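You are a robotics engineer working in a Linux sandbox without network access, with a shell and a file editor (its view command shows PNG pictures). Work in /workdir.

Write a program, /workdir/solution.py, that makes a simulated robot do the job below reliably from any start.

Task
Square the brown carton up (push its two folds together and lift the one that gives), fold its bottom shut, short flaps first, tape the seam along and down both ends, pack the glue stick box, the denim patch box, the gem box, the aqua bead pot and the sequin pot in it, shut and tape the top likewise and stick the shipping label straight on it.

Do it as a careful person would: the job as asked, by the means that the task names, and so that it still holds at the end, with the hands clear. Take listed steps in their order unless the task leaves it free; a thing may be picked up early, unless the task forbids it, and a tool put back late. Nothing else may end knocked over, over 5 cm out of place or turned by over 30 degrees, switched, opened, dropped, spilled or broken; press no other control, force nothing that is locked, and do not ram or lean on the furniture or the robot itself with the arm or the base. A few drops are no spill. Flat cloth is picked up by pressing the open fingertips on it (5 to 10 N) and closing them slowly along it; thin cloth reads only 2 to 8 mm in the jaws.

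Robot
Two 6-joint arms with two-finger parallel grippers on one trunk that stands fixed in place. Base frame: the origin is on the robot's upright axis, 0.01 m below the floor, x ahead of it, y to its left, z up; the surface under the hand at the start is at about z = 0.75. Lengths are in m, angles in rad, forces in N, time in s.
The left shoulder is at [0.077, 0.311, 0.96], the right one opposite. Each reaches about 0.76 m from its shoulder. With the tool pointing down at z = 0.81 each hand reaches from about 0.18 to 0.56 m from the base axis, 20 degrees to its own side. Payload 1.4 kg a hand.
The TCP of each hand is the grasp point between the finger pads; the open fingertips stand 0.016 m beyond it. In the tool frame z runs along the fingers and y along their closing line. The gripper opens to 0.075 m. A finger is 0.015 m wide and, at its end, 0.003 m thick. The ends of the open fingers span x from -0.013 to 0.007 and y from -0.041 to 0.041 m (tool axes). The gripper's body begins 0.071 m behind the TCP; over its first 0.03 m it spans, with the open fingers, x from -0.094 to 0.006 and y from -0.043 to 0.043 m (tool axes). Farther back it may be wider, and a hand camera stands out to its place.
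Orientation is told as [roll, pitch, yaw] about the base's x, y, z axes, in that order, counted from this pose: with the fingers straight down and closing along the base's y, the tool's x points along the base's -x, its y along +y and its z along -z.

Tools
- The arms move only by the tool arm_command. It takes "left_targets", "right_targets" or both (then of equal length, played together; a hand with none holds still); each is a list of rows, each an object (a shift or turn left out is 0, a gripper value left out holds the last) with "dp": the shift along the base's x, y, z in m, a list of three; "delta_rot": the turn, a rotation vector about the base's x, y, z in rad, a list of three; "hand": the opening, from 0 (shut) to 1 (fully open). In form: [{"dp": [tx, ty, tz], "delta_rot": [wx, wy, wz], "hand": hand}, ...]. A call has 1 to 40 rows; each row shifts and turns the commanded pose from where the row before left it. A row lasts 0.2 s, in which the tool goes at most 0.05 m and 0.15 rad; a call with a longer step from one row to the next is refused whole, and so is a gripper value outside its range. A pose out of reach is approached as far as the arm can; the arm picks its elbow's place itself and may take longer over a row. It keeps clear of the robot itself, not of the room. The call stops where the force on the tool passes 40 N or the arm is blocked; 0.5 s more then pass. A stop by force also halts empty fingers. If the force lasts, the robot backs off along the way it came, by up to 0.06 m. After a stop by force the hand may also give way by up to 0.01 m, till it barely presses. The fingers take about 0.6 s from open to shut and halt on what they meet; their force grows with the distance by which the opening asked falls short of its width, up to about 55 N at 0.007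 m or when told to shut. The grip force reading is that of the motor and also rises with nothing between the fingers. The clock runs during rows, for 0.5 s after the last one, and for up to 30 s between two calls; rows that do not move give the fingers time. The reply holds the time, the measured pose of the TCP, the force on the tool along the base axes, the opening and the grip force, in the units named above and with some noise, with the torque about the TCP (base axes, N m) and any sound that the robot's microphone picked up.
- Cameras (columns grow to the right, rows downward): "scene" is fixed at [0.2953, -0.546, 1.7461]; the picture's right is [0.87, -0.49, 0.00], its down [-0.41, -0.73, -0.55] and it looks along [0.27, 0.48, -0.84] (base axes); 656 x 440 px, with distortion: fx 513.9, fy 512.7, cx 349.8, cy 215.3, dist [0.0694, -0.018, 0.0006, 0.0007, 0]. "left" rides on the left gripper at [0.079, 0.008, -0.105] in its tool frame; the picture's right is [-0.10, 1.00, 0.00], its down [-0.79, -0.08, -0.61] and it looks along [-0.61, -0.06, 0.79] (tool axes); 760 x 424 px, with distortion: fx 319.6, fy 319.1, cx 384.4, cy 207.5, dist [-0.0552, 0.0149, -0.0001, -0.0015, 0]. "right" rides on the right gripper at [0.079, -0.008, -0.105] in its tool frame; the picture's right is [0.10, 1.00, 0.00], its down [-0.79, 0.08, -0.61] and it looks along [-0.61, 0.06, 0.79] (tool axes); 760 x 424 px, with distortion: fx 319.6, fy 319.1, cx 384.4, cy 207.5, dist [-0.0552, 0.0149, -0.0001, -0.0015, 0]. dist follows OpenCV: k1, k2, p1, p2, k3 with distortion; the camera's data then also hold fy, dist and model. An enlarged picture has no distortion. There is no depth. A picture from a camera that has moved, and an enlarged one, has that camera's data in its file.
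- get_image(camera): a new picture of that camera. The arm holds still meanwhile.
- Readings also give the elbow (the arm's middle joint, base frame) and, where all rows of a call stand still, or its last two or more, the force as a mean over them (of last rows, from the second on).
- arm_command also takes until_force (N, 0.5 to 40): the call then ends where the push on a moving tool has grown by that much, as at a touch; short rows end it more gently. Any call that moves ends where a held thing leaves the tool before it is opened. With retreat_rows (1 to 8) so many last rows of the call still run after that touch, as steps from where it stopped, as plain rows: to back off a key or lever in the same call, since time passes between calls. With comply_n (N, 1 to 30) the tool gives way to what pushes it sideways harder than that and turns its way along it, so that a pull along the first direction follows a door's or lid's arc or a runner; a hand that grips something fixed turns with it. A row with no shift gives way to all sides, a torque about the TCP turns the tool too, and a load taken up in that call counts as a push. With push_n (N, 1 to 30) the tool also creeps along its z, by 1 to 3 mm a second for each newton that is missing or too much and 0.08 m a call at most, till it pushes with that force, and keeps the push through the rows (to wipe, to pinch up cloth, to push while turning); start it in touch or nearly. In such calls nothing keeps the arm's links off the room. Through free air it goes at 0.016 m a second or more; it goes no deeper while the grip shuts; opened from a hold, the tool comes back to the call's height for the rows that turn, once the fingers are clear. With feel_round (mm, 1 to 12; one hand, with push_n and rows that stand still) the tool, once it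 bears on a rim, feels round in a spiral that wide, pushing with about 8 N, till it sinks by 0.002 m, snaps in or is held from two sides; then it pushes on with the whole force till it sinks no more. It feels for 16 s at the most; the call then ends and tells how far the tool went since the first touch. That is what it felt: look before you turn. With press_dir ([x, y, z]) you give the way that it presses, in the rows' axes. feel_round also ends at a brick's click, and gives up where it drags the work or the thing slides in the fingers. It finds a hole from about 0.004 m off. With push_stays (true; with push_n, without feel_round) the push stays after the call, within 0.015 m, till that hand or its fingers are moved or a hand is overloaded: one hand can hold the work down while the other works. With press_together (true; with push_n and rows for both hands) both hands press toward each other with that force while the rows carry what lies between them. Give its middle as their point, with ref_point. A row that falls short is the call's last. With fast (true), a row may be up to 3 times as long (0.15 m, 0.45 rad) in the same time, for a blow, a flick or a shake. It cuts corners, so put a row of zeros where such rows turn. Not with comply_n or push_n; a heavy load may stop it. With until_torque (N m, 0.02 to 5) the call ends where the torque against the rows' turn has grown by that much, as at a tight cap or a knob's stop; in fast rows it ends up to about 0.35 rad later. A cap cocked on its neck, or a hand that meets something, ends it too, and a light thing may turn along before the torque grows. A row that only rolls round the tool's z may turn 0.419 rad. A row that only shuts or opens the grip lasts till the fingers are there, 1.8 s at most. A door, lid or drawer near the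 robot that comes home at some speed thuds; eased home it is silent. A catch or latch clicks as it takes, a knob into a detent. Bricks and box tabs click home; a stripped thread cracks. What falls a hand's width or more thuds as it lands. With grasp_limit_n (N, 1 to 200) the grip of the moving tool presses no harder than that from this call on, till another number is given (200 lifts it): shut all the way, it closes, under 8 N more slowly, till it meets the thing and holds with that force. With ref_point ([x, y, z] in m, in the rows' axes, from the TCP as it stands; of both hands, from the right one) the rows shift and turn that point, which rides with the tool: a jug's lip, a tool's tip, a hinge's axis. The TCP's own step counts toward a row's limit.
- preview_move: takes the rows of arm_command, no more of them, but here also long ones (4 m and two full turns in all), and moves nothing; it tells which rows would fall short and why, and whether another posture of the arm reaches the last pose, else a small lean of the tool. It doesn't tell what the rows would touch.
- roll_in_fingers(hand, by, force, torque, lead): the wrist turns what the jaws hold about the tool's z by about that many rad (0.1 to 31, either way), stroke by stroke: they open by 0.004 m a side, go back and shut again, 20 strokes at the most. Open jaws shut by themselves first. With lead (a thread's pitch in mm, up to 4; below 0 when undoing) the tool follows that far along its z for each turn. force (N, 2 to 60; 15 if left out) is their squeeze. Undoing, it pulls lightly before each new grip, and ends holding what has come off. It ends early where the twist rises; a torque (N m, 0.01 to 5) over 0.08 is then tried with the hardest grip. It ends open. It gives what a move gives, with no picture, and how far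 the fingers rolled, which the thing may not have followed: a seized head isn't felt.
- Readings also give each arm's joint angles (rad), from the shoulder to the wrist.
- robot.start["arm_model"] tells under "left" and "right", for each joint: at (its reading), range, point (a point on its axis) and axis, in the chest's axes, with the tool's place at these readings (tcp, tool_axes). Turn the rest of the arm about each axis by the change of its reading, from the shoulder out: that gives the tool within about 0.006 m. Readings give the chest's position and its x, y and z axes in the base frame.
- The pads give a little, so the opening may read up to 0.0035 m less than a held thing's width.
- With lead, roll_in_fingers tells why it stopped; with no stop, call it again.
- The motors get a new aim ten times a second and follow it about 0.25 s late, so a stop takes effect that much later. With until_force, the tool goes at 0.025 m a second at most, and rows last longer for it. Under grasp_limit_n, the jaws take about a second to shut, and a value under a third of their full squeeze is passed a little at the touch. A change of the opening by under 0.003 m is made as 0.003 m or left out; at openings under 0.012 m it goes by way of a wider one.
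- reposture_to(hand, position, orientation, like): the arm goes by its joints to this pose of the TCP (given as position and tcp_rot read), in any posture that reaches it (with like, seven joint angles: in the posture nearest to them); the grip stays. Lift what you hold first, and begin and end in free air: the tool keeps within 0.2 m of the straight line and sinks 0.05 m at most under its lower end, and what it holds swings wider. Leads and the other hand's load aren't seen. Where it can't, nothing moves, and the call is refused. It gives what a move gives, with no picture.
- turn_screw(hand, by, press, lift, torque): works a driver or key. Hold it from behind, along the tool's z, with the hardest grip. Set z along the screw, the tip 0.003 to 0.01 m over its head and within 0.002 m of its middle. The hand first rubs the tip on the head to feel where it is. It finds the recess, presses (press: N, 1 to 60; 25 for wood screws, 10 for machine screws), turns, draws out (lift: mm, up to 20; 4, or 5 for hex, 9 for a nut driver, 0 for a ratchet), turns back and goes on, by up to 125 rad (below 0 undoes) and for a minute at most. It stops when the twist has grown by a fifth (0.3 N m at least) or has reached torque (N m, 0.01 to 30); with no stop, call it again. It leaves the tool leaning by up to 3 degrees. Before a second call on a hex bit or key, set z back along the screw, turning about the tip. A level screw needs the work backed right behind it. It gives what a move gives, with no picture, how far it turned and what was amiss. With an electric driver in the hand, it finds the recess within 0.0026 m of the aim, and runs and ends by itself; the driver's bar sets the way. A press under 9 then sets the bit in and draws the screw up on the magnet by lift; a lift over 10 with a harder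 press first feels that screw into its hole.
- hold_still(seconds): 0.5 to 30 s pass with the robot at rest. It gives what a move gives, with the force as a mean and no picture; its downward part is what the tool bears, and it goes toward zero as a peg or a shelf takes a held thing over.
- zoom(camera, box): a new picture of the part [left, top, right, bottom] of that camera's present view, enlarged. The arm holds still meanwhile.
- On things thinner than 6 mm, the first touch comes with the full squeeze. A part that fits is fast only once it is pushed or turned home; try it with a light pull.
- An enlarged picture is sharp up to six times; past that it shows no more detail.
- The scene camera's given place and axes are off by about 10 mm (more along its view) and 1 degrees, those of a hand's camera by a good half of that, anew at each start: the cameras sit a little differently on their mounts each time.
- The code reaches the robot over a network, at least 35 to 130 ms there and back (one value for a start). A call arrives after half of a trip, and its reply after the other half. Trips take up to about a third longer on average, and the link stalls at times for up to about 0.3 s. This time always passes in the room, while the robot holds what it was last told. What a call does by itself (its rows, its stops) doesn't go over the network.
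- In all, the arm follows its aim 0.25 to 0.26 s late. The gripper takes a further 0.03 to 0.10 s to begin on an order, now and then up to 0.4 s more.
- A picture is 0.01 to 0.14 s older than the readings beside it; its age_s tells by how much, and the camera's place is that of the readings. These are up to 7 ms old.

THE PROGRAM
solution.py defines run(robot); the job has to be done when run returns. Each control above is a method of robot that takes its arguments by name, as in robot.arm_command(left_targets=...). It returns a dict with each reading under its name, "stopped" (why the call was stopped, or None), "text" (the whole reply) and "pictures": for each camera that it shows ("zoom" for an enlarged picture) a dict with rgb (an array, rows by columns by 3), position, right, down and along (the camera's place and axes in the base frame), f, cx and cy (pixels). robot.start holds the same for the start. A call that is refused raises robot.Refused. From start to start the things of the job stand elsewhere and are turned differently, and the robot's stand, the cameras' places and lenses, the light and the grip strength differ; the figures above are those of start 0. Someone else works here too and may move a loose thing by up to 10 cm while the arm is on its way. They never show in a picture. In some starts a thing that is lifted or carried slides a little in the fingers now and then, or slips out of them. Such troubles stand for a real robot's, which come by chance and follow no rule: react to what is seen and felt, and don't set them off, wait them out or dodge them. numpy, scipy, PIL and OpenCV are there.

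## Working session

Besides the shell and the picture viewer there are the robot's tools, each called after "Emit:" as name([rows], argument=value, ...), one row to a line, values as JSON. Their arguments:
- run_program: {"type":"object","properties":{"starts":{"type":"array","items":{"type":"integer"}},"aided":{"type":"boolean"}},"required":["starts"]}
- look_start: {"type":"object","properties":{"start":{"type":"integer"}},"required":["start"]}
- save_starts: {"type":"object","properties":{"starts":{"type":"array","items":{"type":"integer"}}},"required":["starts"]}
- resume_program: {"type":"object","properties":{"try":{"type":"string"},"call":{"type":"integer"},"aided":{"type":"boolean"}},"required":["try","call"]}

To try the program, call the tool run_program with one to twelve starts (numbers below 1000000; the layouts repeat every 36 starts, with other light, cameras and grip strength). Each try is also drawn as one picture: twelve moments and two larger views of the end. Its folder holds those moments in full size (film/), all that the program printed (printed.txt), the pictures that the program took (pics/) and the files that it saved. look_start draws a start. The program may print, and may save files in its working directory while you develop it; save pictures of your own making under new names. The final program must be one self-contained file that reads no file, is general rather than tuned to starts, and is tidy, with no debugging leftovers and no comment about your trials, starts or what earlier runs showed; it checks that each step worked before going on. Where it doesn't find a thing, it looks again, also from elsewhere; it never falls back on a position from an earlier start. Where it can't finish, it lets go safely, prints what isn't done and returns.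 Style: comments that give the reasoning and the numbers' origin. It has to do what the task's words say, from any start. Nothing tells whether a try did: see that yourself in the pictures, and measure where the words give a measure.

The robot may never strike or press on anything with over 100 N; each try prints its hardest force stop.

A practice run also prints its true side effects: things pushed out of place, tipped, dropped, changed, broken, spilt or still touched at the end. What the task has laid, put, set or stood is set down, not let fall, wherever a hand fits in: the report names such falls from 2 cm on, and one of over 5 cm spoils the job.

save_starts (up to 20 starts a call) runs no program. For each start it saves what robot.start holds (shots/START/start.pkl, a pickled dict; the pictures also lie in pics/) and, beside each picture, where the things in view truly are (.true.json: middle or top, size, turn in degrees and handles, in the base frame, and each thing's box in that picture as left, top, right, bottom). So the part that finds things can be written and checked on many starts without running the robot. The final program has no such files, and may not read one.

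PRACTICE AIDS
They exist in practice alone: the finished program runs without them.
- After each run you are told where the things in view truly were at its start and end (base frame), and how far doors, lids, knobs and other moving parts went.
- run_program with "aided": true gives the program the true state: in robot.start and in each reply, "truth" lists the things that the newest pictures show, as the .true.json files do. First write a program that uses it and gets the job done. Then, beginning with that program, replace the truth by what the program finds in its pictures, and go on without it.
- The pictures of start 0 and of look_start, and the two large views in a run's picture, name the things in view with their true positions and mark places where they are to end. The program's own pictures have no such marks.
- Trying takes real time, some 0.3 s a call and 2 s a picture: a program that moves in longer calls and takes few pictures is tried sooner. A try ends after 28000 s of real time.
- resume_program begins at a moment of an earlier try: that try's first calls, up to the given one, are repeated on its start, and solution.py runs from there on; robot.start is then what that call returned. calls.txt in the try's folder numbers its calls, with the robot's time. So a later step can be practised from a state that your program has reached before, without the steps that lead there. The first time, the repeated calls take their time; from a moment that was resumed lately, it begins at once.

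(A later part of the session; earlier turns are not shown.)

View /workdir/dev/m.png

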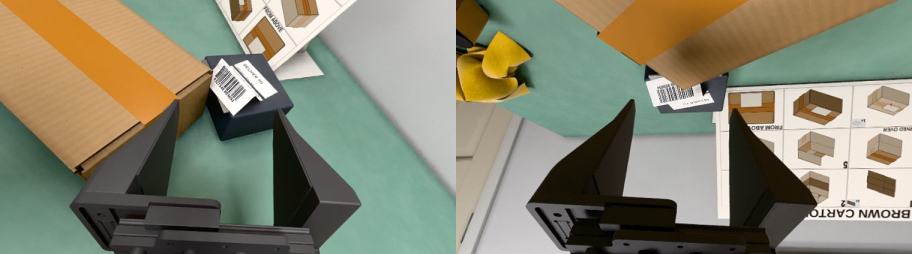

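```bash
cd /workdir && dev/Q 79 1019 716 725 | cut -c1-130;  dev/Q 79 1019 870 873 | cut -c1-130; dev/Q 79 1019 1009 1014 | cut -c1-150; W=110 dev/X 79 1019 8 10 | grep -v "locate\|gun"
```

```text
#717 | R[.27 -.46 1.02] e[0 0 0] F[4 -4 5] C[.49, .06, .788] y-50 lt=-25
#718 | L[.325 .172 1.011] e[-2 2 -1] F[5 -3 3] w41.9
#719 | L[.314 .135 .931] e[-1 2 -2] F[7 -3 3] w38.9 C[.49, .06, .788] y-50 lt=-25
#722 | L[.326 .118 .885] e[-3 0 -3] F[-1 2 3] w38.9
#723 | L[.329 .116 .885] e[0 -2 -3] F[1 1 3] w2.9 C[.49, .06, .788] y-50 lt=-26
#724 | L[.399 .014 .885] e[-12 6 -2] F[-2 4 4] w2.9 C[.502, -.12, .788] y-84 lt=-23
#725 | L[.406 .008 .881] e[-5 0 -6] F[-2 2 3] w4.0
#871 | R[.325 -.197 .897] e[-2 0 1] F[0 0 3] w4.0
#872 | R[.326 -.197 .896] e[-1 0 -1] F[0 -1 3] w2.9
#873 | R[.346 -.189 .895] e[-4 -2 -1] F[1 -2 2] w2.9 C[.491, -.096, .788] y-58 lt=86 rt=78
#1009 | L[.457 -.081 .854] e[0 -5 8] F[3 -2 18]
#1010 | R[.278 .065 .975] e[-1 -1 2] F[-1 6 -6] w21.8
#1011 | R[.276 .066 .974] e[-2 1 0] F[-3 8 -5] w21.8 !! heard: rip
#1012 | R[.276 .066 .941] e[-2 1 3] F[-4 5 2] w21.8 !! heard: rip
#1013 | L[.458 -.081 .851] e[1 -5 5] F[0 -1 5] I[.427, -.158, .744] y-53 bt=90 ft=90 lt=90 rt=90
#1014 | R[.264 .085 .94 ] e[-1 -1 -1] F[0 -6 1] w21.8 I[.43, -.161, .744] y-52 bt=90 ft=90 lt=90 rt=90
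> STEP 8 #716 t=1508
> carry the carton 3.1
> #733 C (.415,-.132,6) up1 c89 90,90,90,90 1,-24,1,-23 | moved d[-5 8 0] r3 c1 f-3@6 
> carry the carton 4.6
> #744 C (.415,-.131,6) up1 c89 90,90,90,90 1,-24,1,-23 | moved d[0 0 0] r0 c0 f-4@6 
> #744 has_moved carton
> carry the carton 4.6
> #760 C (.418,-.132,4) up1 c89 90,90,90,90 1,-24,1,-22 | moved d[-2 8 0] r1 c0 f-2@6 
> carry the carton 7.6
> #776 C (.420,-.130,4) up1 c89 90,90,90,90 1,-24,1,-21 | moved d[0 10 0] r1 c0 f-4@6 
> carry the carton 8.5
> #793 C (.405,-.138,32) up1 c89 90,90,90,90 1,-24,1,-18 | moved d[-15 2 0] r1 c0 f-5@6 
> #817 C (.395,-.125,32) up1 c89 90,90,90,90 1,79,1,86 | moved d[-9 13 0] r2 c-1 f-6@5 
> STEP 9 #817 t=1740
> carry the carton 3.2
> #833 C (.415,-.194,3) up1 c89 90,90,90,90 1,79,1,86 | moved d[-5 -4 0] r0 c0 f2@7 
> carry the carton 4.7
> #849 C (.413,-.194,3) up1 c89 90,90,90,90 1,79,1,86 | moved d[-7 -4 0] r0 c0 f-2@6 
> carry the carton 7.7
> #865 C (.413,-.193,3) up1 c89 90,90,90,90 1,78,1,86 | moved d[-7 -3 0] r0 c0 f-1@6 
> carry the carton 8.5
> #881 C (.417,-.144,32) up1 c89 90,90,90,90 1,78,1,86 | moved d[-3 -4 0] r1 c-0 f-1@6 
> #962 C (.414,-.143,33) up1 c89 90,90,90,90 53,88,53,88 | moved d[-1 2 0] r2 c1 f10@5 
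> STEP 10 #962 t=2039
> #1031 C (.430,-.163,38) up1 c89 90,90,90,90 90,90,90,90 | moved d[15 -18 0] r4 c-1 f-0@3 
```

```bash
cd /workdir && W=100 dev/X 79 1023 8 11 | grep -v "locate\|gun" | sed 's/up1 c[0-9]* 90,90,90,9[0-9] //; s/| moved//; s/ r[0-9]* c.*//; s/the carton//' | tr '\n' ' ' | cut -c1-3800
```

```text
> STEP 8 #848 t=1699 > #865 C (.408,-.155,-25) 1,-24,1,-21  d[8 5 1] > carry  4.1 > #881 C (.386,-.211,32) 1,-24,1,-21  d[-14 -1 1] > carry  7.1 > #898 C (.393,-.206,4) 1,-24,1,-21  d[-7 4 1] > carry  8.1 > #914 C (.380,-.157,30) 1,-24,1,-18  d[-20 3 1] >P While folding the short top flaps:  can't be brought to where the hands reach it. > #927 C (.380,-.157,30) 1,-24,1,-18  d[-4 0 1] > #943 C (.389,-.213,3) 1,-24,1,-18  d[-11 -3 1] > carry  4.1 > #954 C (.389,-.213,3) 1,-24,1,-18  d[-5 1 1] > #954 has_moved carton > carry  4.1 > #971 C (.392,-.213,32) 1,-24,1,-18  d[-8 -3 1] > carry  7.1 > #987 C (.388,-.210,4) 1,-24,1,-18  d[-12 0 1] > carry  8.1 > #1003 C (.379,-.156,30) 1,-24,1,-18  d[-21 4 1] > #1029 C (.373,-.146,30) 1,79,1,86  d[-11 10 0] > STEP 9 #1029 t=2143 > #1046 C (.416,-.002,60) 1,79,1,86  d[-24 -2 1] > #1064 C (.434,-.007,58) 1,79,1,86  d[-6 -7 1] > #1080 C (.434,-.006,57) 1,79,1,86  d[-6 -6 1] > #1099 C (.433,-.008,57) 1,79,1,86  d[-7 -8 1] >P While folding the long top flaps:  can't be brought to where the hands reach it. > #1112 C (.433,-.008,57) 1,79,1,86  d[-4 0 0] > #1129 C (.434,-.008,58) 1,79,1,86  d[-6 -8 1] > #1145 C (.432,-.004,57) 1,79,1,86  d[-8 -4 1] > #1162 C (.432,-.005,58) 1,79,1,86  d[-8 -5 1] > #1178 C (.434,-.008,57) 1,79,1,86  d[-6 -8 1] >P While folding the long top flaps:  can't be brought to where the hands reach it. > #1191 C (.434,-.008,57) 1,79,1,86  d[-4 1 0] > #1208 C (.435,-.007,58) 1,79,1,86  d[-5 -7 1] > #1224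 C (.433,-.007,57) 1,79,1,86  d[-7 -7 1] > #1241 C (.434,-.008,58) 1,79,1,86  d[-6 -8 1] > #1257 C (.434,-.006,57) 1,79,1,86  d[-6 -6 1] >P While folding the long top flaps:  can't be brought to where the hands reach it. > #1270 C (.434,-.006,57) 1,79,1,86  d[-2 1 1] > #1286 C (.436,.002,58) 1,79,-1,86  d[-4 2 1] > #1359 C (.435,.009,59) 53,88,53,88  d[-5 7 0] > STEP 10 #1359 t=2890 > #1390 C (.441,.005,57) 53,88,53,88  d[1 5 0] > tape the seam 6.6 > #1457 C (.467,-.004,66) 90,90,90,90  d[19 -6 0] > STEP 11 #1457 t=3095 > #1462 C (.467,-.004,66) 90,90,90,90  d[-3 1 0] > stick the label on 3.8 > #1495 C (.467,-.004,66) 90,90,90,90  d[-4 -1 0] > #1495 has_moved carton > stick the label on 3.9 > #1504 C (.467,-.004,66) 90,90,90,90  d[-3 -1 0] > #1504 has_moved carton > stick the label on 3.9 > #1556 C (.465,-.003,66) 90,90,90,90  d[-5 0 0] >P While sticking the label on: the label is not straight. > #1569 C (.465,-.003,66) 90,90,90,90  d[-3 1 0] > #1574 C (.465,-.003,66) 90,90,90,90  d[-2 0 0] > #1607 C (.465,-.005,66) 90,90,90,90  d[-2 -2 0] >P While sticking the label on: the label is not straight. > #1620 C (.465,-.005,66) 90,90,90,90  d[-3 0 0] > #1625 C (.465,-.005,66) 90,90,90,90  d[-2 0 0] > #1658 C (.466,-.006,66) 90,90,90,90  d[-2 -1 0] >P While sticking the label on: the label is not straight. > #1671 C (.466,-.006,66) 90,90,90,90  d[-3 0 0] > #1676 C (.466,-.006,66) 90,90,90,90  d[-3 0 0] > #1709 C (.467,-.008,66) 90,90,90,90  d[-1 -2 0] >P While sticking the label on: the label is not straight. > #1722 C (.467,-.008,66) 90,90,90,90  d[-3 0 0] > #1727 C (.467,-.008,66) 90,90,90,90  d[-2 0 0] > #1760 C (.472,-.013,66) 90,90,90,90  d[3 -5 0] >P While sticking the label on: the label is not straight. > #1773 C (.472,-.013,66) 90,90,90,90  d[-3 0 0] > #1778 C (.472,-.013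,66) 90,90,90,90  d[-2 0 0] > #1811 C (.473,-.016,67) 90,90,90,90  d[-1 -3 0] >P While sticking the label on: the label is not straight. > #1824 C (.473,-.016,67) 90,90,90,90  d[-3 0 0] > #1829 C (.473,-.016,67) 90,90,90,90  d[-2 0 0] > #1862 C (.475,-.019,68) 90,90,89,90  d[0 -3 0] >P While sticking the label on: the label is not straight. > GAVE UP 11 
```

```bash
cd /workdir && ls dev | head -80 && wc -l dev/k*.py && cat dev/k70_carton.py
```

```text
B
F
G
J
L
P
Q
R
S
T
X
Z
a.py
build.py
cal
devlib.py
dry.py
e1.py
ed.py
ends.py
ev.py
final.py
final_074.py
final_safe.py
job.py
k10_base.py
k20_arms.py
k30_plan.py
k40_things.py
k45_calib.py
k50_bench.py
k60_eyes.py
k65_find.py
k70_carton.py
k75_flaps.py
k80_tape.py
k85_pack.py
k90_label.py
k95_main.py
lid.py
m.png
mont.py
names.py
off.py
old
set.py
sim.py
stubs.py
tapes.py
trk.py
util.py
vw.py
   229 dev/k10_base.py
   158 dev/k20_arms.py
   223 dev/k30_plan.py
   113 dev/k40_things.py
   103 dev/k45_calib.py
   240 dev/k50_bench.py
   184 dev/k60_eyes.py
   282 dev/k65_find.py
   346 dev/k70_carton.py
   149 dev/k75_flaps.py
   202 dev/k80_tape.py
   183 dev/k85_pack.py
   164 dev/k90_label.py
   126 dev/k95_main.py
  2702 total


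# ----------------------------------------------------------------------------
# Squaring the carton up, carrying it and turning it over
# ----------------------------------------------------------------------------
# The right fingertip's way round the right wall's lower crease: corner angle (degrees), radius and distance outside
# the wall; the squeeze between the two folds (N); and the share of the left hand's leaning away and following that is done.
# It rises from the first touch on: if it sank, it would rock the left fold up, and then neither fold gives.
UNFOLDING = np.array([(3, 0.17, 0.01, 3, 0), (4.3, 0.17, 0.01, 16, 0), (5.3, 0.17, 0.01, 21, 0), (14, 0.169, 0.012, 20, 0),
                      (30, 0.165, 0.012, 9, 0), (48, 0.163, 0.011, 4, 0), (60, 0.161, 0.01, 2, 0), (75, 0.158, 0.008, 2, 0.35),
                      (92, 0.155, 0.006, 1, 0.75), (110, 0.155, 0.006, 1, 1), (124, 0.155, 0.006, 1, 1), (135, 0.155, 0.006, 1, 1)])
SET_TIME = 50  # s; a crease keeps 0.6 of the angle that it was bent to, and two thirds if it is held there so long
SQUARE_ENOUGH = 68 * DEG  # the short flaps do the rest as they go in between the long ones
PINCH_FORCE, SLIDE_FORCE = 12.0, 8.0
FLAP_OPENING, FLAP_GRIP = 0.04, 25.0
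SKIM_FORCE = 2.5  # keeps a fingertip down on the table
DRAG_RADIUS = 0.11  # the mean lever of the table's friction about the flat carton's middle


def plan_unfolding(bench, follow):
    """The left tip follows by that much, to get room for leaning away from the left wall as it comes over."""
    carton = bench.carton.changed(bench.carton.pose @ Pose(0.009 * EY))  # the right tip first pushes it up to the left one
    rows = UNFOLDING[UNFOLDING[:, 0] * DEG > carton.corner - 8 * DEG]
    angle, radius, outside, squeeze, done = np.vstack([rows[:1], rows[:1], rows]).T
    angle, done = angle * DEG, done - done[0]
    apart, above = np.zeros((2, len(angle)))
    apart[:2], above[0], squeeze[:2] = 0.022, 0.05, 0
    fold = carton.pose @ Pose(vec(0, LONG / 2 - follow * done, -CARD))
    right = vec(0, -LONG - apart, CARD + above - 0.003 * (apart > 0)) + apply(rot(-EX, angle), vec(0, -radius, -outside))
    along, across = fold.R[0].T[:2]
    # The right fingers lean over their fold and the left ones away from theirs, so that it is the right fold that rises.
    cost = tilt(ATTITUDES) ** 2 + 3 * dot(ATTITUDES[..., 1], along) ** 2
    to_go = 62 * DEG - np.arctan2(-ATTITUDES[..., 2] @ across, -ATTITUDES[:, 2, 2])
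    # Rubber tips jam on the table, so the left one climbs its wall a little before it goes anywhere.
    climb = 0.018 * (angle > 55 * DEG)
    left = Pose(fold @ vec(0, 0.004 - climb / np.tan(angle), above + climb), rot(-along, to_go[:, None] * done / done[-1]) @ ATTITUDES[:, None])
    right = Pose(fold @ right, ATTITUDES[:, None]) @ Pose(-TIP)
    # A hand whose command is turned from it by 0.7 rad counts as blocked; friction makes a quarter of that.
    q = arm_posture(RIGHT, right[:, 2])[0]
    bend = right[:, 2].gap(tool_pose(RIGHT, q + bearing(RIGHT, q, [(squeeze.max() * across, TIP)]) / JOINT_STIFFNESS))[:, 1]
    options = {LEFT: (left @ Pose(-TIP), cost + excess(overhang(ATTITUDES, -across), -0.17, 0.05)),
               RIGHT: (right, cost + ((overhang(ATTITUDES, across) - 0.15) / 0.05) ** 2 + excess(bend, 0.44, 0.05))}
    # Beyond 115 degrees the left wall may lean on the left hand: that takes about 1 N.
    states = [carton.changed(carton.pose @ Pose(-follow * share * EY), min(a, 115 * DEG)) for a, share in zip(angle, done)]
    pushes = {LEFT: -np.outer(squeeze, across) - np.outer((2 + squeeze / 5) * (squeeze > 2), EZ), RIGHT: np.outer(squeeze, across)}
    score, plan = bench.weigh(options, dict.fromkeys(SIDES, 0), [state.boxes() for state in states], (CARTON, BOARD), pushes=pushes)
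    return score + (follow / 0.1) ** 2, (plan, pushes, states[-1].sheared(np.pi / 2))


def square_up(bench):
    """Push the two folds together, lift the right one, and take it well past square, since the creases spring back."""
    arms = bench.arms
    if bench.carton.corner > SQUARE_ENOUGH:
        return

    def plans(bench=bench):
        return [plan_unfolding(bench, follow) for follow in (0, 0.04, 0.08)]

    def rate(bench):
        return min(score for score, _ in plans(bench))

    def wish(x, y, yaw):
        return ((x - 0.44) / 0.06) ** 2 + ((y + 0.06) / 0.1) ** 2 + ((yaw - 5) / 20) ** 2

    for enough in (3, 4, 6, 9):
        if rate(bench) < enough:
            break
        if bench.carton.is_flat:
            shove_carton(bench, rate, wish)
        else:
            bring_carton(bench, None, rate, wish)
    plan, pushes, squared = approach(bench, CARTON, "square the carton up", plans, 0)
    flat, across, squeeze = bench.carton, bench.carton.pose.R[:, 1], length(pushes[RIGHT])
    for side, rise in bench.touch_table({side: plan[side][1] for side in (SIDES if flat.is_flat else [LEFT])}).items():
        plan[side] = plan[side].shifted(rise)
    arms.move(step_of(plan, 1), speed=0.04)
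    for k, force in list(enumerate(squeeze))[2:]:
        arms.move(step_of(plan, k), speed=0.004 if force > squeeze[k - 1] > 0 else 0.06, push=step_of(pushes, k))
        if force < 2.5:
            arms.settle(LEFT, tolerance=0.004, tries=2)
        behind = [(arms.pose(side).p - arms.aim[side].p) @ across for side in SIDES]
        require(behind[0] - behind[1] < 0.032, "neither fold gives")
    bench.carton = squared
    bench.wait(SET_TIME)
    arms.move({RIGHT: [*plan[RIGHT][-2:-4:-1], plan[RIGHT][-4].shifted(-0.07 * across)]}, speed=0.08, push=dict.fromkeys(SIDES, ZERO))
    arms.move({LEFT: plan[LEFT][-1].shifted(0.025 * across + 0.04 * EZ)}, speed=0.08)
    find_carton(bench, squared.sheared(50 * DEG), flat)
    require(bench.carton.corner > SQUARE_ENOUGH, "the carton does not stay square")


def upright(x, y, yaw, end):
    """The pose of the carton's middle when it stands with `end` up. At yaw 0 a long wall faces the robot."""
    return Pose(vec(x, y, 0), rot(EZ, yaw) @ rot(EY, np.pi / 2 if end == BOTTOM else -np.pi / 2))


def crowding(bench, points, gap):
    """The cost of the carton, given by points all over it, having less than `gap` to the other things."""
    return excess((bench.clutter + bench.things(bench.places)).distance(points).min(-1), gap, -gap / 2)


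def footing(bench, middle):
    """The cost of the carton's middle being near the table's front edge."""
    return excess((bench.edge.inv() @ middle)[..., 0], 0.1, -0.035)


def flap_grips(width):
    """Ways to take a flap in the jaws, in the flap's frame, and their costs."""
    across, slant, face = grid(np.linspace(-1, 1, 5), np.arange(-60, 61, 10) * DEG, (-1, 1))
    grips = Pose(vec(FLAP - 0.022, across * (width / 2 - 0.038), 0), rot(EZ, slant) @ axes(-EX, face[:, None] * EY))
    return grips, 0.5 * slant**2 + 0.2 * across**2


def plan_carries(bench, goal, cost, end):
    """Scored plans for taking the carton to `goal` by an open flap at `end`, just clear of the table."""
    carton = bench.carton
    # Level fingers would bring the forearm onto the robot's body, so they take a lying carton a little from above.
    pitch = 12 * DEG * np.cross(carton.pose.R[:, 0] * (1 if end == TOP else -1), EZ)
    states = ([carton] * 2 + [carton.put(carton.middle.turned(pitch).toward(goal, share), bench.table + 0.016) for share in np.linspace(0, 1, 5)]
              + [carton.put(goal, bench.table)] * 2)
    way, boxes = stacked([state.pose for state in states]), [state.boxes() for state in states]
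    points = (way @ carton.pose.inv())[:, None] @ boxes[0].balls()[:, :3]
    cost = cost + crowding(bench, points[3:], 0.014).max() + crowding(bench, points[-1], 0.025) + footing(bench, goal.p)
    grips, costs = flap_grips(vec(LONG, SHORT, LONG, SHORT)[:, None])
    is_open = np.broadcast_to(carton.flaps[end, :, None] < 25 * DEG, grips.shape)
    grips = (carton.pose.inv() @ carton.flap_frames()[end, :, None] @ grips[None].shifted(vec((0.05, 0), 0, 0)[:, None, None]))[:, is_open]
    strokes = way @ grips[np.r_[0, [1] * (len(way) - 2), 0], np.arange(grips.shape[1])[:, None]]
    strokes = strokes.turned(np.outer(np.arange(len(way)) < 2, pitch), strokes.p[:, 1:2])
    # The pads hold little twist, so the weight must not have a long lever about their closing line.
    lever = np.abs(dot(np.cross(stacked([state.middle for state in states]).p - strokes.p, EZ), strokes.R[..., 1])).max(1)
    plans = [bench.weigh({side: (strokes, cost + np.resize(costs, len(strokes)) + excess(lever, 0.03, 0.025))}, {side: FLAP_OPENING}, boxes, (), True) for side in SIDES]
    return [(score, (plan, states[-1])) for score, plan in plans]


def grip_flaps(bench, plan):
    """Slip the jaws over the flaps' edges and shut them. The card reads 3 mm."""
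    bench.arms.settle(*plan, tolerance=0.004, tries=2)
    bench.arms.move(step_of(plan, 1), speed=0.06)
    bench.arms.jaws(dict.fromkeys(plan, 0), grasp_limit_n=FLAP_GRIP)
    require(all(0.0015 < bench.arms.opening(side) < 0.007 for side in plan), "the jaws missed the flap")


def carry_by_flap(bench, goals, end):
    """Set the carton's middle at the best of the `goals` (poses with their costs)."""
    arms = bench.arms
    plan, carried = approach(bench, CARTON, "carry the carton", lambda: sum((plan_carries(bench, *goal, end) for goal in goals), []), FLAP_OPENING)
    (side, stroke), = plan.items()
    grip_flaps(bench, plan)
    before, bench.carton = bench.carton, carried
    arms.move({side: stroke[2:-1]}, speed=0.1)
    arms.jaws({side: FLAP_OPENING})
    arms.move({side: arms.aim[side] @ stroke[-2].inv() @ stroke[-1]}, speed=0.1)
    find_carton(bench, before)


def plan_shoves(bench, way, spot, inward):
    """Scored plans, one per hand, for pushing the flat carton's middle along `way` by a `spot` on its edge."""
    way = way[np.r_[0, 0, :len(way), -1]]
    off, above = np.zeros((2, len(way)))
    off[[0, 1, -1]], above[[0, -1]] = 0.02, 0.05
    strokes = Pose(vec(*(way @ (spot - np.outer(off, inward))).T[:2], bench.table + above), ATTITUDES[:, None]) @ Pose(-TIP)
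    states = [bench.carton.put(middle, bench.table) for middle in way]
    for side in SIDES:
        cost = tilt(ATTITUDES) ** 2
        for k in (1, -2):
            # The table's drag on the rubber tip bends the arm. If that dug the tip in, it would jam.
            ahead, q = way[k].R @ inward, arm_posture(side, strokes[:, k])[0]
            up, on = (bearing(side, q, [(force, TIP)]) / np.sqrt(JOINT_STIFFNESS) for force in (EZ, ahead))
            cost = cost + excess(dot(up, on) / dot(up, up), -0.1, 0.3) + excess(np.abs(overhang(ATTITUDES, ahead) - 0.3), 0.25, 0.35)
        score, plan = bench.weigh({side: (strokes, cost)}, {side: 0}, [state.boxes() for state in states], alone=True)
        yield score, (plan, states[-1])


def shove_carton(bench, rate, wish):
    """Push the flat carton toward a better site with one fingertip that skims the table."""
    edge, place, distance = grid(np.arange(4) * np.pi / 2, np.linspace(-0.8, 0.8, 11), np.arange(0.03, 0.16, 0.025))
    inward = rot(EZ, edge) @ EX
    spots = (HINGE[0] + FLAP, (LONG + SHORT) / 2, 0) * (place[:, None] * np.cross(EZ, inward) - inward)
    lever = np.cross(spots, inward)[:, 2:] / DRAG_RADIUS
    advance = distance[:, None] * np.linspace(0, 1, 4) / (1 + lever**2)
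    turn = advance * lever / DRAG_RADIUS

    def plans():
        middle = bench.carton.middle
        ways = middle @ Pose(apply(rot(EZ, turn / 2), inward[:, None] * advance[..., None]), rot(EZ, turn))
        points, ends = ways[:, 1:, None] @ bench.carton.boxes().at(middle.inv()).balls(0.03)[:, :3], ways[:, -1]
        costs = (wish(*ends.p.T[:2], wrap(ends.yaw, np.pi) / DEG) + footing(bench, ends.p)
                 + crowding(bench, points, 0.014).max(1) + crowding(bench, points[:, -1], 0.035))
        best = HOPELESS, None
        for k in costs.argsort()[:40]:
            cost = (costs[k] - costs.min()) / 2
            if cost + 2 > best[0]:
                break
            score, (plan, shoved) = min(plan_shoves(bench, ways[k], spots[k], inward[k]), key=lambda scored: scored[0])
            if cost + score + 2 < best[0]:
                score += min(rate(bench.supposing(carton=shoved)), 6)
                best = min(best, (cost + score, (plan, shoved)), key=lambda scored: scored[0])
        return [best]

    plan, shoved = approach(bench, CARTON, "push the flat carton", plans, 0)
    (side, rise), = bench.touch_table(step_of(plan, 1)).items()
    before, bench.carton = bench.carton, shoved
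    bench.arms.move({side: plan[side][1].shifted(rise)}, speed=0.04, push={side: -SKIM_FORCE * EZ})
    bench.arms.move({side: plan[side][2:-1].shifted(rise)}, speed=0.04)
    bench.arms.move({side: plan[side][-1]}, speed=0.06, push={side: ZERO})
    find_carton(bench, before)


def plan_slide(bench, goal, cost):
    carton = bench.carton
    shares, shape = vec(0, 0, 0, 0.33, 0.67, 1, 1), carton.boxes().at(carton.middle.inv())
    way = carton.middle.toward(carton.put(goal, bench.table).middle, shares)
    # Its corners swing out as it turns, so it may have to swerve.
    swerves = vec(*grid(*[np.linspace(-0.045, 0.045, 7)] * 2), 0)[:, None] * (shares % 1 > 0)[:, None]
    costs = crowding(bench, way.shifted(swerves)[:, 3:6, None] @ shape.balls(0.03)[:, :3], 0.014).max(1) + 10 * length(swerves[:, 3])
    way, cost = way.shifted(swerves[costs.argmin()]), cost + costs.min() + footing(bench, goal.p)
    states = [carton.put(middle, bench.table) for middle in way]
    # Low on a lying carton, which would shear otherwise.
    height = carton.middle.p[2] if carton.up is not None else bench.table + 0.02
    left, options = unit(way.R[..., 1] * np.sign(carton.pose.R[:, 1] @ (-0.5, 1, 0)) * (1, 1, 0)), {}
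    line = vec(*way.p.T[:2], height)[:, None] + left[:, None] * np.arange(-0.25, 0.25, 0.001)[:, None]
    within = np.flatnonzero(carton.boxes().distance(line[0] + 0.002 * EZ) < 0.003)
    off, rise = 0.016 * vec(1, 1, 0, 0, 0, 0, 1)[:, None], np.outer((1, 0, 0, 0, 0, 0, 1), 0.046 * EZ)
    for side, out, edge in zip(SIDES, (left, -left), (within[-1] - 1, within[0] + 1)):
        unfit = excess(overhang(ATTITUDES[:, None], -out[:, None]).min(1), -0.4, -0.15)
        options[side] = Pose(line[:, edge] + off * out + rise, ATTITUDES[:, None]) @ Pose(-TIP), cost / 2 + tilt(ATTITUDES) ** 2 + unfit
    pushes = {side: MIRROR[side] * SLIDE_FORCE * left * (off == 0) for side in SIDES}
    score, plan = bench.weigh(options, dict.fromkeys(SIDES, 0), [state.boxes() for state in states], (CARTON, BOARD), pushes=pushes)
    return score, (plan, pushes, states[-1])


def slide_carton(bench, goals):
    """Slide the carton to the best of the `goals`, between two fingertips on its ends."""
    arms = bench.arms
    plan, pushes, slid = approach(bench, CARTON, "slide the carton", lambda: [plan_slide(bench, *goal) for goal in goals], 0)
    arms.settle(*SIDES, tolerance=0.003, tries=2)
    before, bench.carton = bench.carton, slid
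    for k in range(1, len(plan[LEFT]) - 1):
        arms.move(step_of(plan, k), speed=0.04, push=step_of(pushes, k))
        if k != 2:
            arms.settle(*SIDES, tolerance=0.003, tries=2)
    arms.press(dict.fromkeys(SIDES, ZERO))
    arms.move({side: [plan[side][-1].shifted(-0.04 * EZ), plan[side][-1]] for side in SIDES}, speed=0.05)
    find_carton(bench, before)


def choose_site(bench, posture, rate, wish):
    """The best place for the carton, its score and how cramped it is. `rate` scores the work there, and sites near `wish` are tried first."""
    x, y, yaw = grid(np.arange(0.34, 0.55, 0.02), np.arange(-0.24, 0.15, 0.02), np.arange(-27, 64, 5) * DEG)
    sites = planar(x, y, 0, yaw)
    cramped = crowding(bench, sites[:, None] @ bench.carton.put(posture, bench.table).boxes().balls(0.03)[:, :3], 0.035)
    costs, best = wish(x, y, yaw / DEG) + cramped + footing(bench, sites.p), (HOPELESS, None)
    for _ in range(25):
        k = costs.argmin()
        if costs[k] + 2 > best[0]:
            break
        score = rate(bench.supposing(carton=bench.carton.put(sites[k] @ posture, bench.table)))
        best = min(best, (costs[k] + score, sites[k] @ posture, score, cramped[k]), key=lambda scored: scored[0])
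        costs += min(score, 4) * np.exp(-(length(vec(x - x[k], y - y[k], 0.25 * (yaw - yaw[k]))) / 0.03) ** 2)
    require(best[1] is not None, "there is no room for the carton")
    return best[1:]


def wish_to_stay(bench):
    (x0, y0, _), yaw0 = bench.carton.middle.p, bench.carton.lid.yaw / DEG - 90
    return lambda x, y, yaw: ((x - x0) / 0.08) ** 2 + ((y - y0) / 0.08) ** 2 + ((yaw - yaw0) / 30) ** 2


def rate_standing_up(bench, end):
    goals = [upright(*bench.carton.middle.p[:2], yaw, end) for yaw in np.arange(0, 360, 30) * DEG]
    return min(score for goal in goals for score, _ in plan_carries(bench, goal, 0, end))


def bring_carton(bench, end, rate, wish):
    """Get the carton to where the work ahead can be done: carried by a flap with `end` up, or if that is None, slid as it is."""
    if end is not None and bench.carton.flaps[end].min() > 25 * DEG:
        end = None
    if end not in (None, bench.carton.up) and rate_standing_up(bench, end) > 3:
        bring_carton(bench, None, lambda there: rate_standing_up(there, end), lambda x, y, yaw: ((x - 0.46) / 0.06) ** 2 + ((y + 0.04) / 0.1) ** 2 + ((yaw - 21) / 20) ** 2)
    middle = bench.carton.middle
    posture = Pose(R=rot(EZ, np.arctan(middle.R[0, 1] / middle.R[1, 1])) @ middle.R) if end is None else upright(0, 0, 0, end)
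    site, score, cramped = choose_site(bench, posture, rate, wish)
    # What the wrist can't do in one go is done by way of another pose, the less readily the more often.
    for detour in (1.5, 3, 6, 12, None):
        if end in (None, bench.carton.up) and rate(bench) + footing(bench, bench.carton.middle.p) < score + footing(bench, site.p) + (detour or 12) ** 0.7:
            return
        require(detour, "the carton can't be brought to where the hands reach it")
        if end is None:
            slide_carton(bench, [(site, 0), (bench.carton.middle.toward(site, 0.5), detour + cramped)])
        else:
            carry_by_flap(bench, [(site.turned(turn * EZ).shifted(shift), 0.3 * abs(wrap(turn, np.pi)) + (detour + cramped) * (abs(wrap(turn, np.pi)) + length(shift) > 0.01))
                                  for turn in np.arange(0, 360, 30) * DEG for shift in (ZERO, 0.05 * EX, -0.05 * EY)], end)


def plan_roll(bench, wall, shift, turn):
    """Scored plan for rolling the upturned carton onto a long `wall`, to end shifted and turned about the vertical."""
    carton, start = bench.carton, bench.carton.middle
    way_round = 1 if wall == BACK_WALL else -1
    shape, axis = carton.boxes().at(start.inv()), start.R[:, 1] * way_round
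    edge, hinge = vec(HINGE[0] + FLAP, 0, way_round * (SHORT / 2 + CARD)), vec(-0.022, 0, -way_round * 0.06)
    end = carton.put(start.turned(axis * np.pi / 2).turned(turn * EZ).shifted(shift), bench.table).middle
    # Held there, it hangs tipped by some 30 degrees. Once it is well past the dead point of 43, its edge slides back.
    early = end.shifted(-0.055 * end.R[:, 0])
    landing = early.turned(np.outer(vec(-60, -40, -19) * DEG, rot(EZ, turn) @ axis), early @ edge)
    hanging = start.turned(30 * DEG * axis, start @ hinge)
    hanging = hanging.shifted((bench.table + 0.04 - (hanging @ edge)[2]) * EZ)  # the pressing wrists sag by up to that much
    way = stacked([start, start, hanging, landing[0].shifted(0.04 * EZ), *landing, end, end])
    cost = (crowding(bench, way[2:, None] @ shape.balls()[:, :3], 0.025).max() + footing(bench, early @ edge + 0.05 * EX)
            + footing(bench, end.p) + turn**2)
    gaps = np.r_[0.035, np.zeros(len(way) - 2), 0.035]
    turned = rot(EZ, turn * (np.arange(len(way)) > 2) * vec(0, 0.5, 1)[:, None, None]) @ ATTITUDES[:, None]
    turned = turned.reshape(-1, len(way), 3, 3)
    options, inward = {}, {}
    for side, short in carton.left_to_right(SHORT_WALLS).items():
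        out = 1 if short == LEFT_WALL else -1
        inward[side] = -out * way.R[..., 1]
        tips = Pose(way @ (hinge + out * vec(0, LONG / 2 + CARD + gaps, 0)), turned)
        options[side] = tips @ Pose(-TIP), cost / 2 + 3 * (1 - dot(turned[..., 2], inward[side]).min(-1))
    pushes = {side: PINCH_FORCE * inward[side] * (gaps == 0)[:, None] for side in SIDES}
    score, plan = bench.weigh(options, dict.fromkeys(SIDES, 0), [shape.at(pose) for pose in way], pushes=pushes)
    lying = carton.put(end, bench.table)
    if score < HOPELESS:  # from there it has to be stood up by a flap
        score += min(rate_standing_up(bench.supposing(carton=lying), TOP), 3)
    return score, (plan, pushes, lying)


def roll_over(bench):
    """Two shut fingertips on the short walls make a hinge, by which the carton is rolled over its lower edge."""
    arms = bench.arms
    if bench.carton.up != BOTTOM:
        return

    def plans():
        middle, yaw = bench.carton.middle.p, bench.carton.lid.yaw - np.pi / 2
        far = max(LONG_WALLS, key=lambda wall: bench.carton.walls().p[wall, 0])
        return [plan_roll(bench, far, vec(x - middle[0], y, 0), to * DEG - yaw) for x, y, to in zip(*grid((0.45, 0.5), (-0.03, 0.02), (0, 25)))]

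    plan, pushes, lying = approach(bench, CARTON, "turn the carton over", plans, 0)
    arms.settle(*SIDES, tolerance=0.004, tries=2)
    arms.move(step_of(plan, 1), speed=0.04)
    bench.carton = lying
    for k in range(1, len(plan[LEFT]) - 1):
        arms.move(step_of(plan, k), speed=0.05, push=step_of(pushes, k))
    arms.press(dict.fromkeys(SIDES, ZERO))
    arms.move(step_of(plan, -1), speed=0.06)
    find_carton(bench)
    require(bench.carton.up != BOTTOM, "the carton fell back")
```

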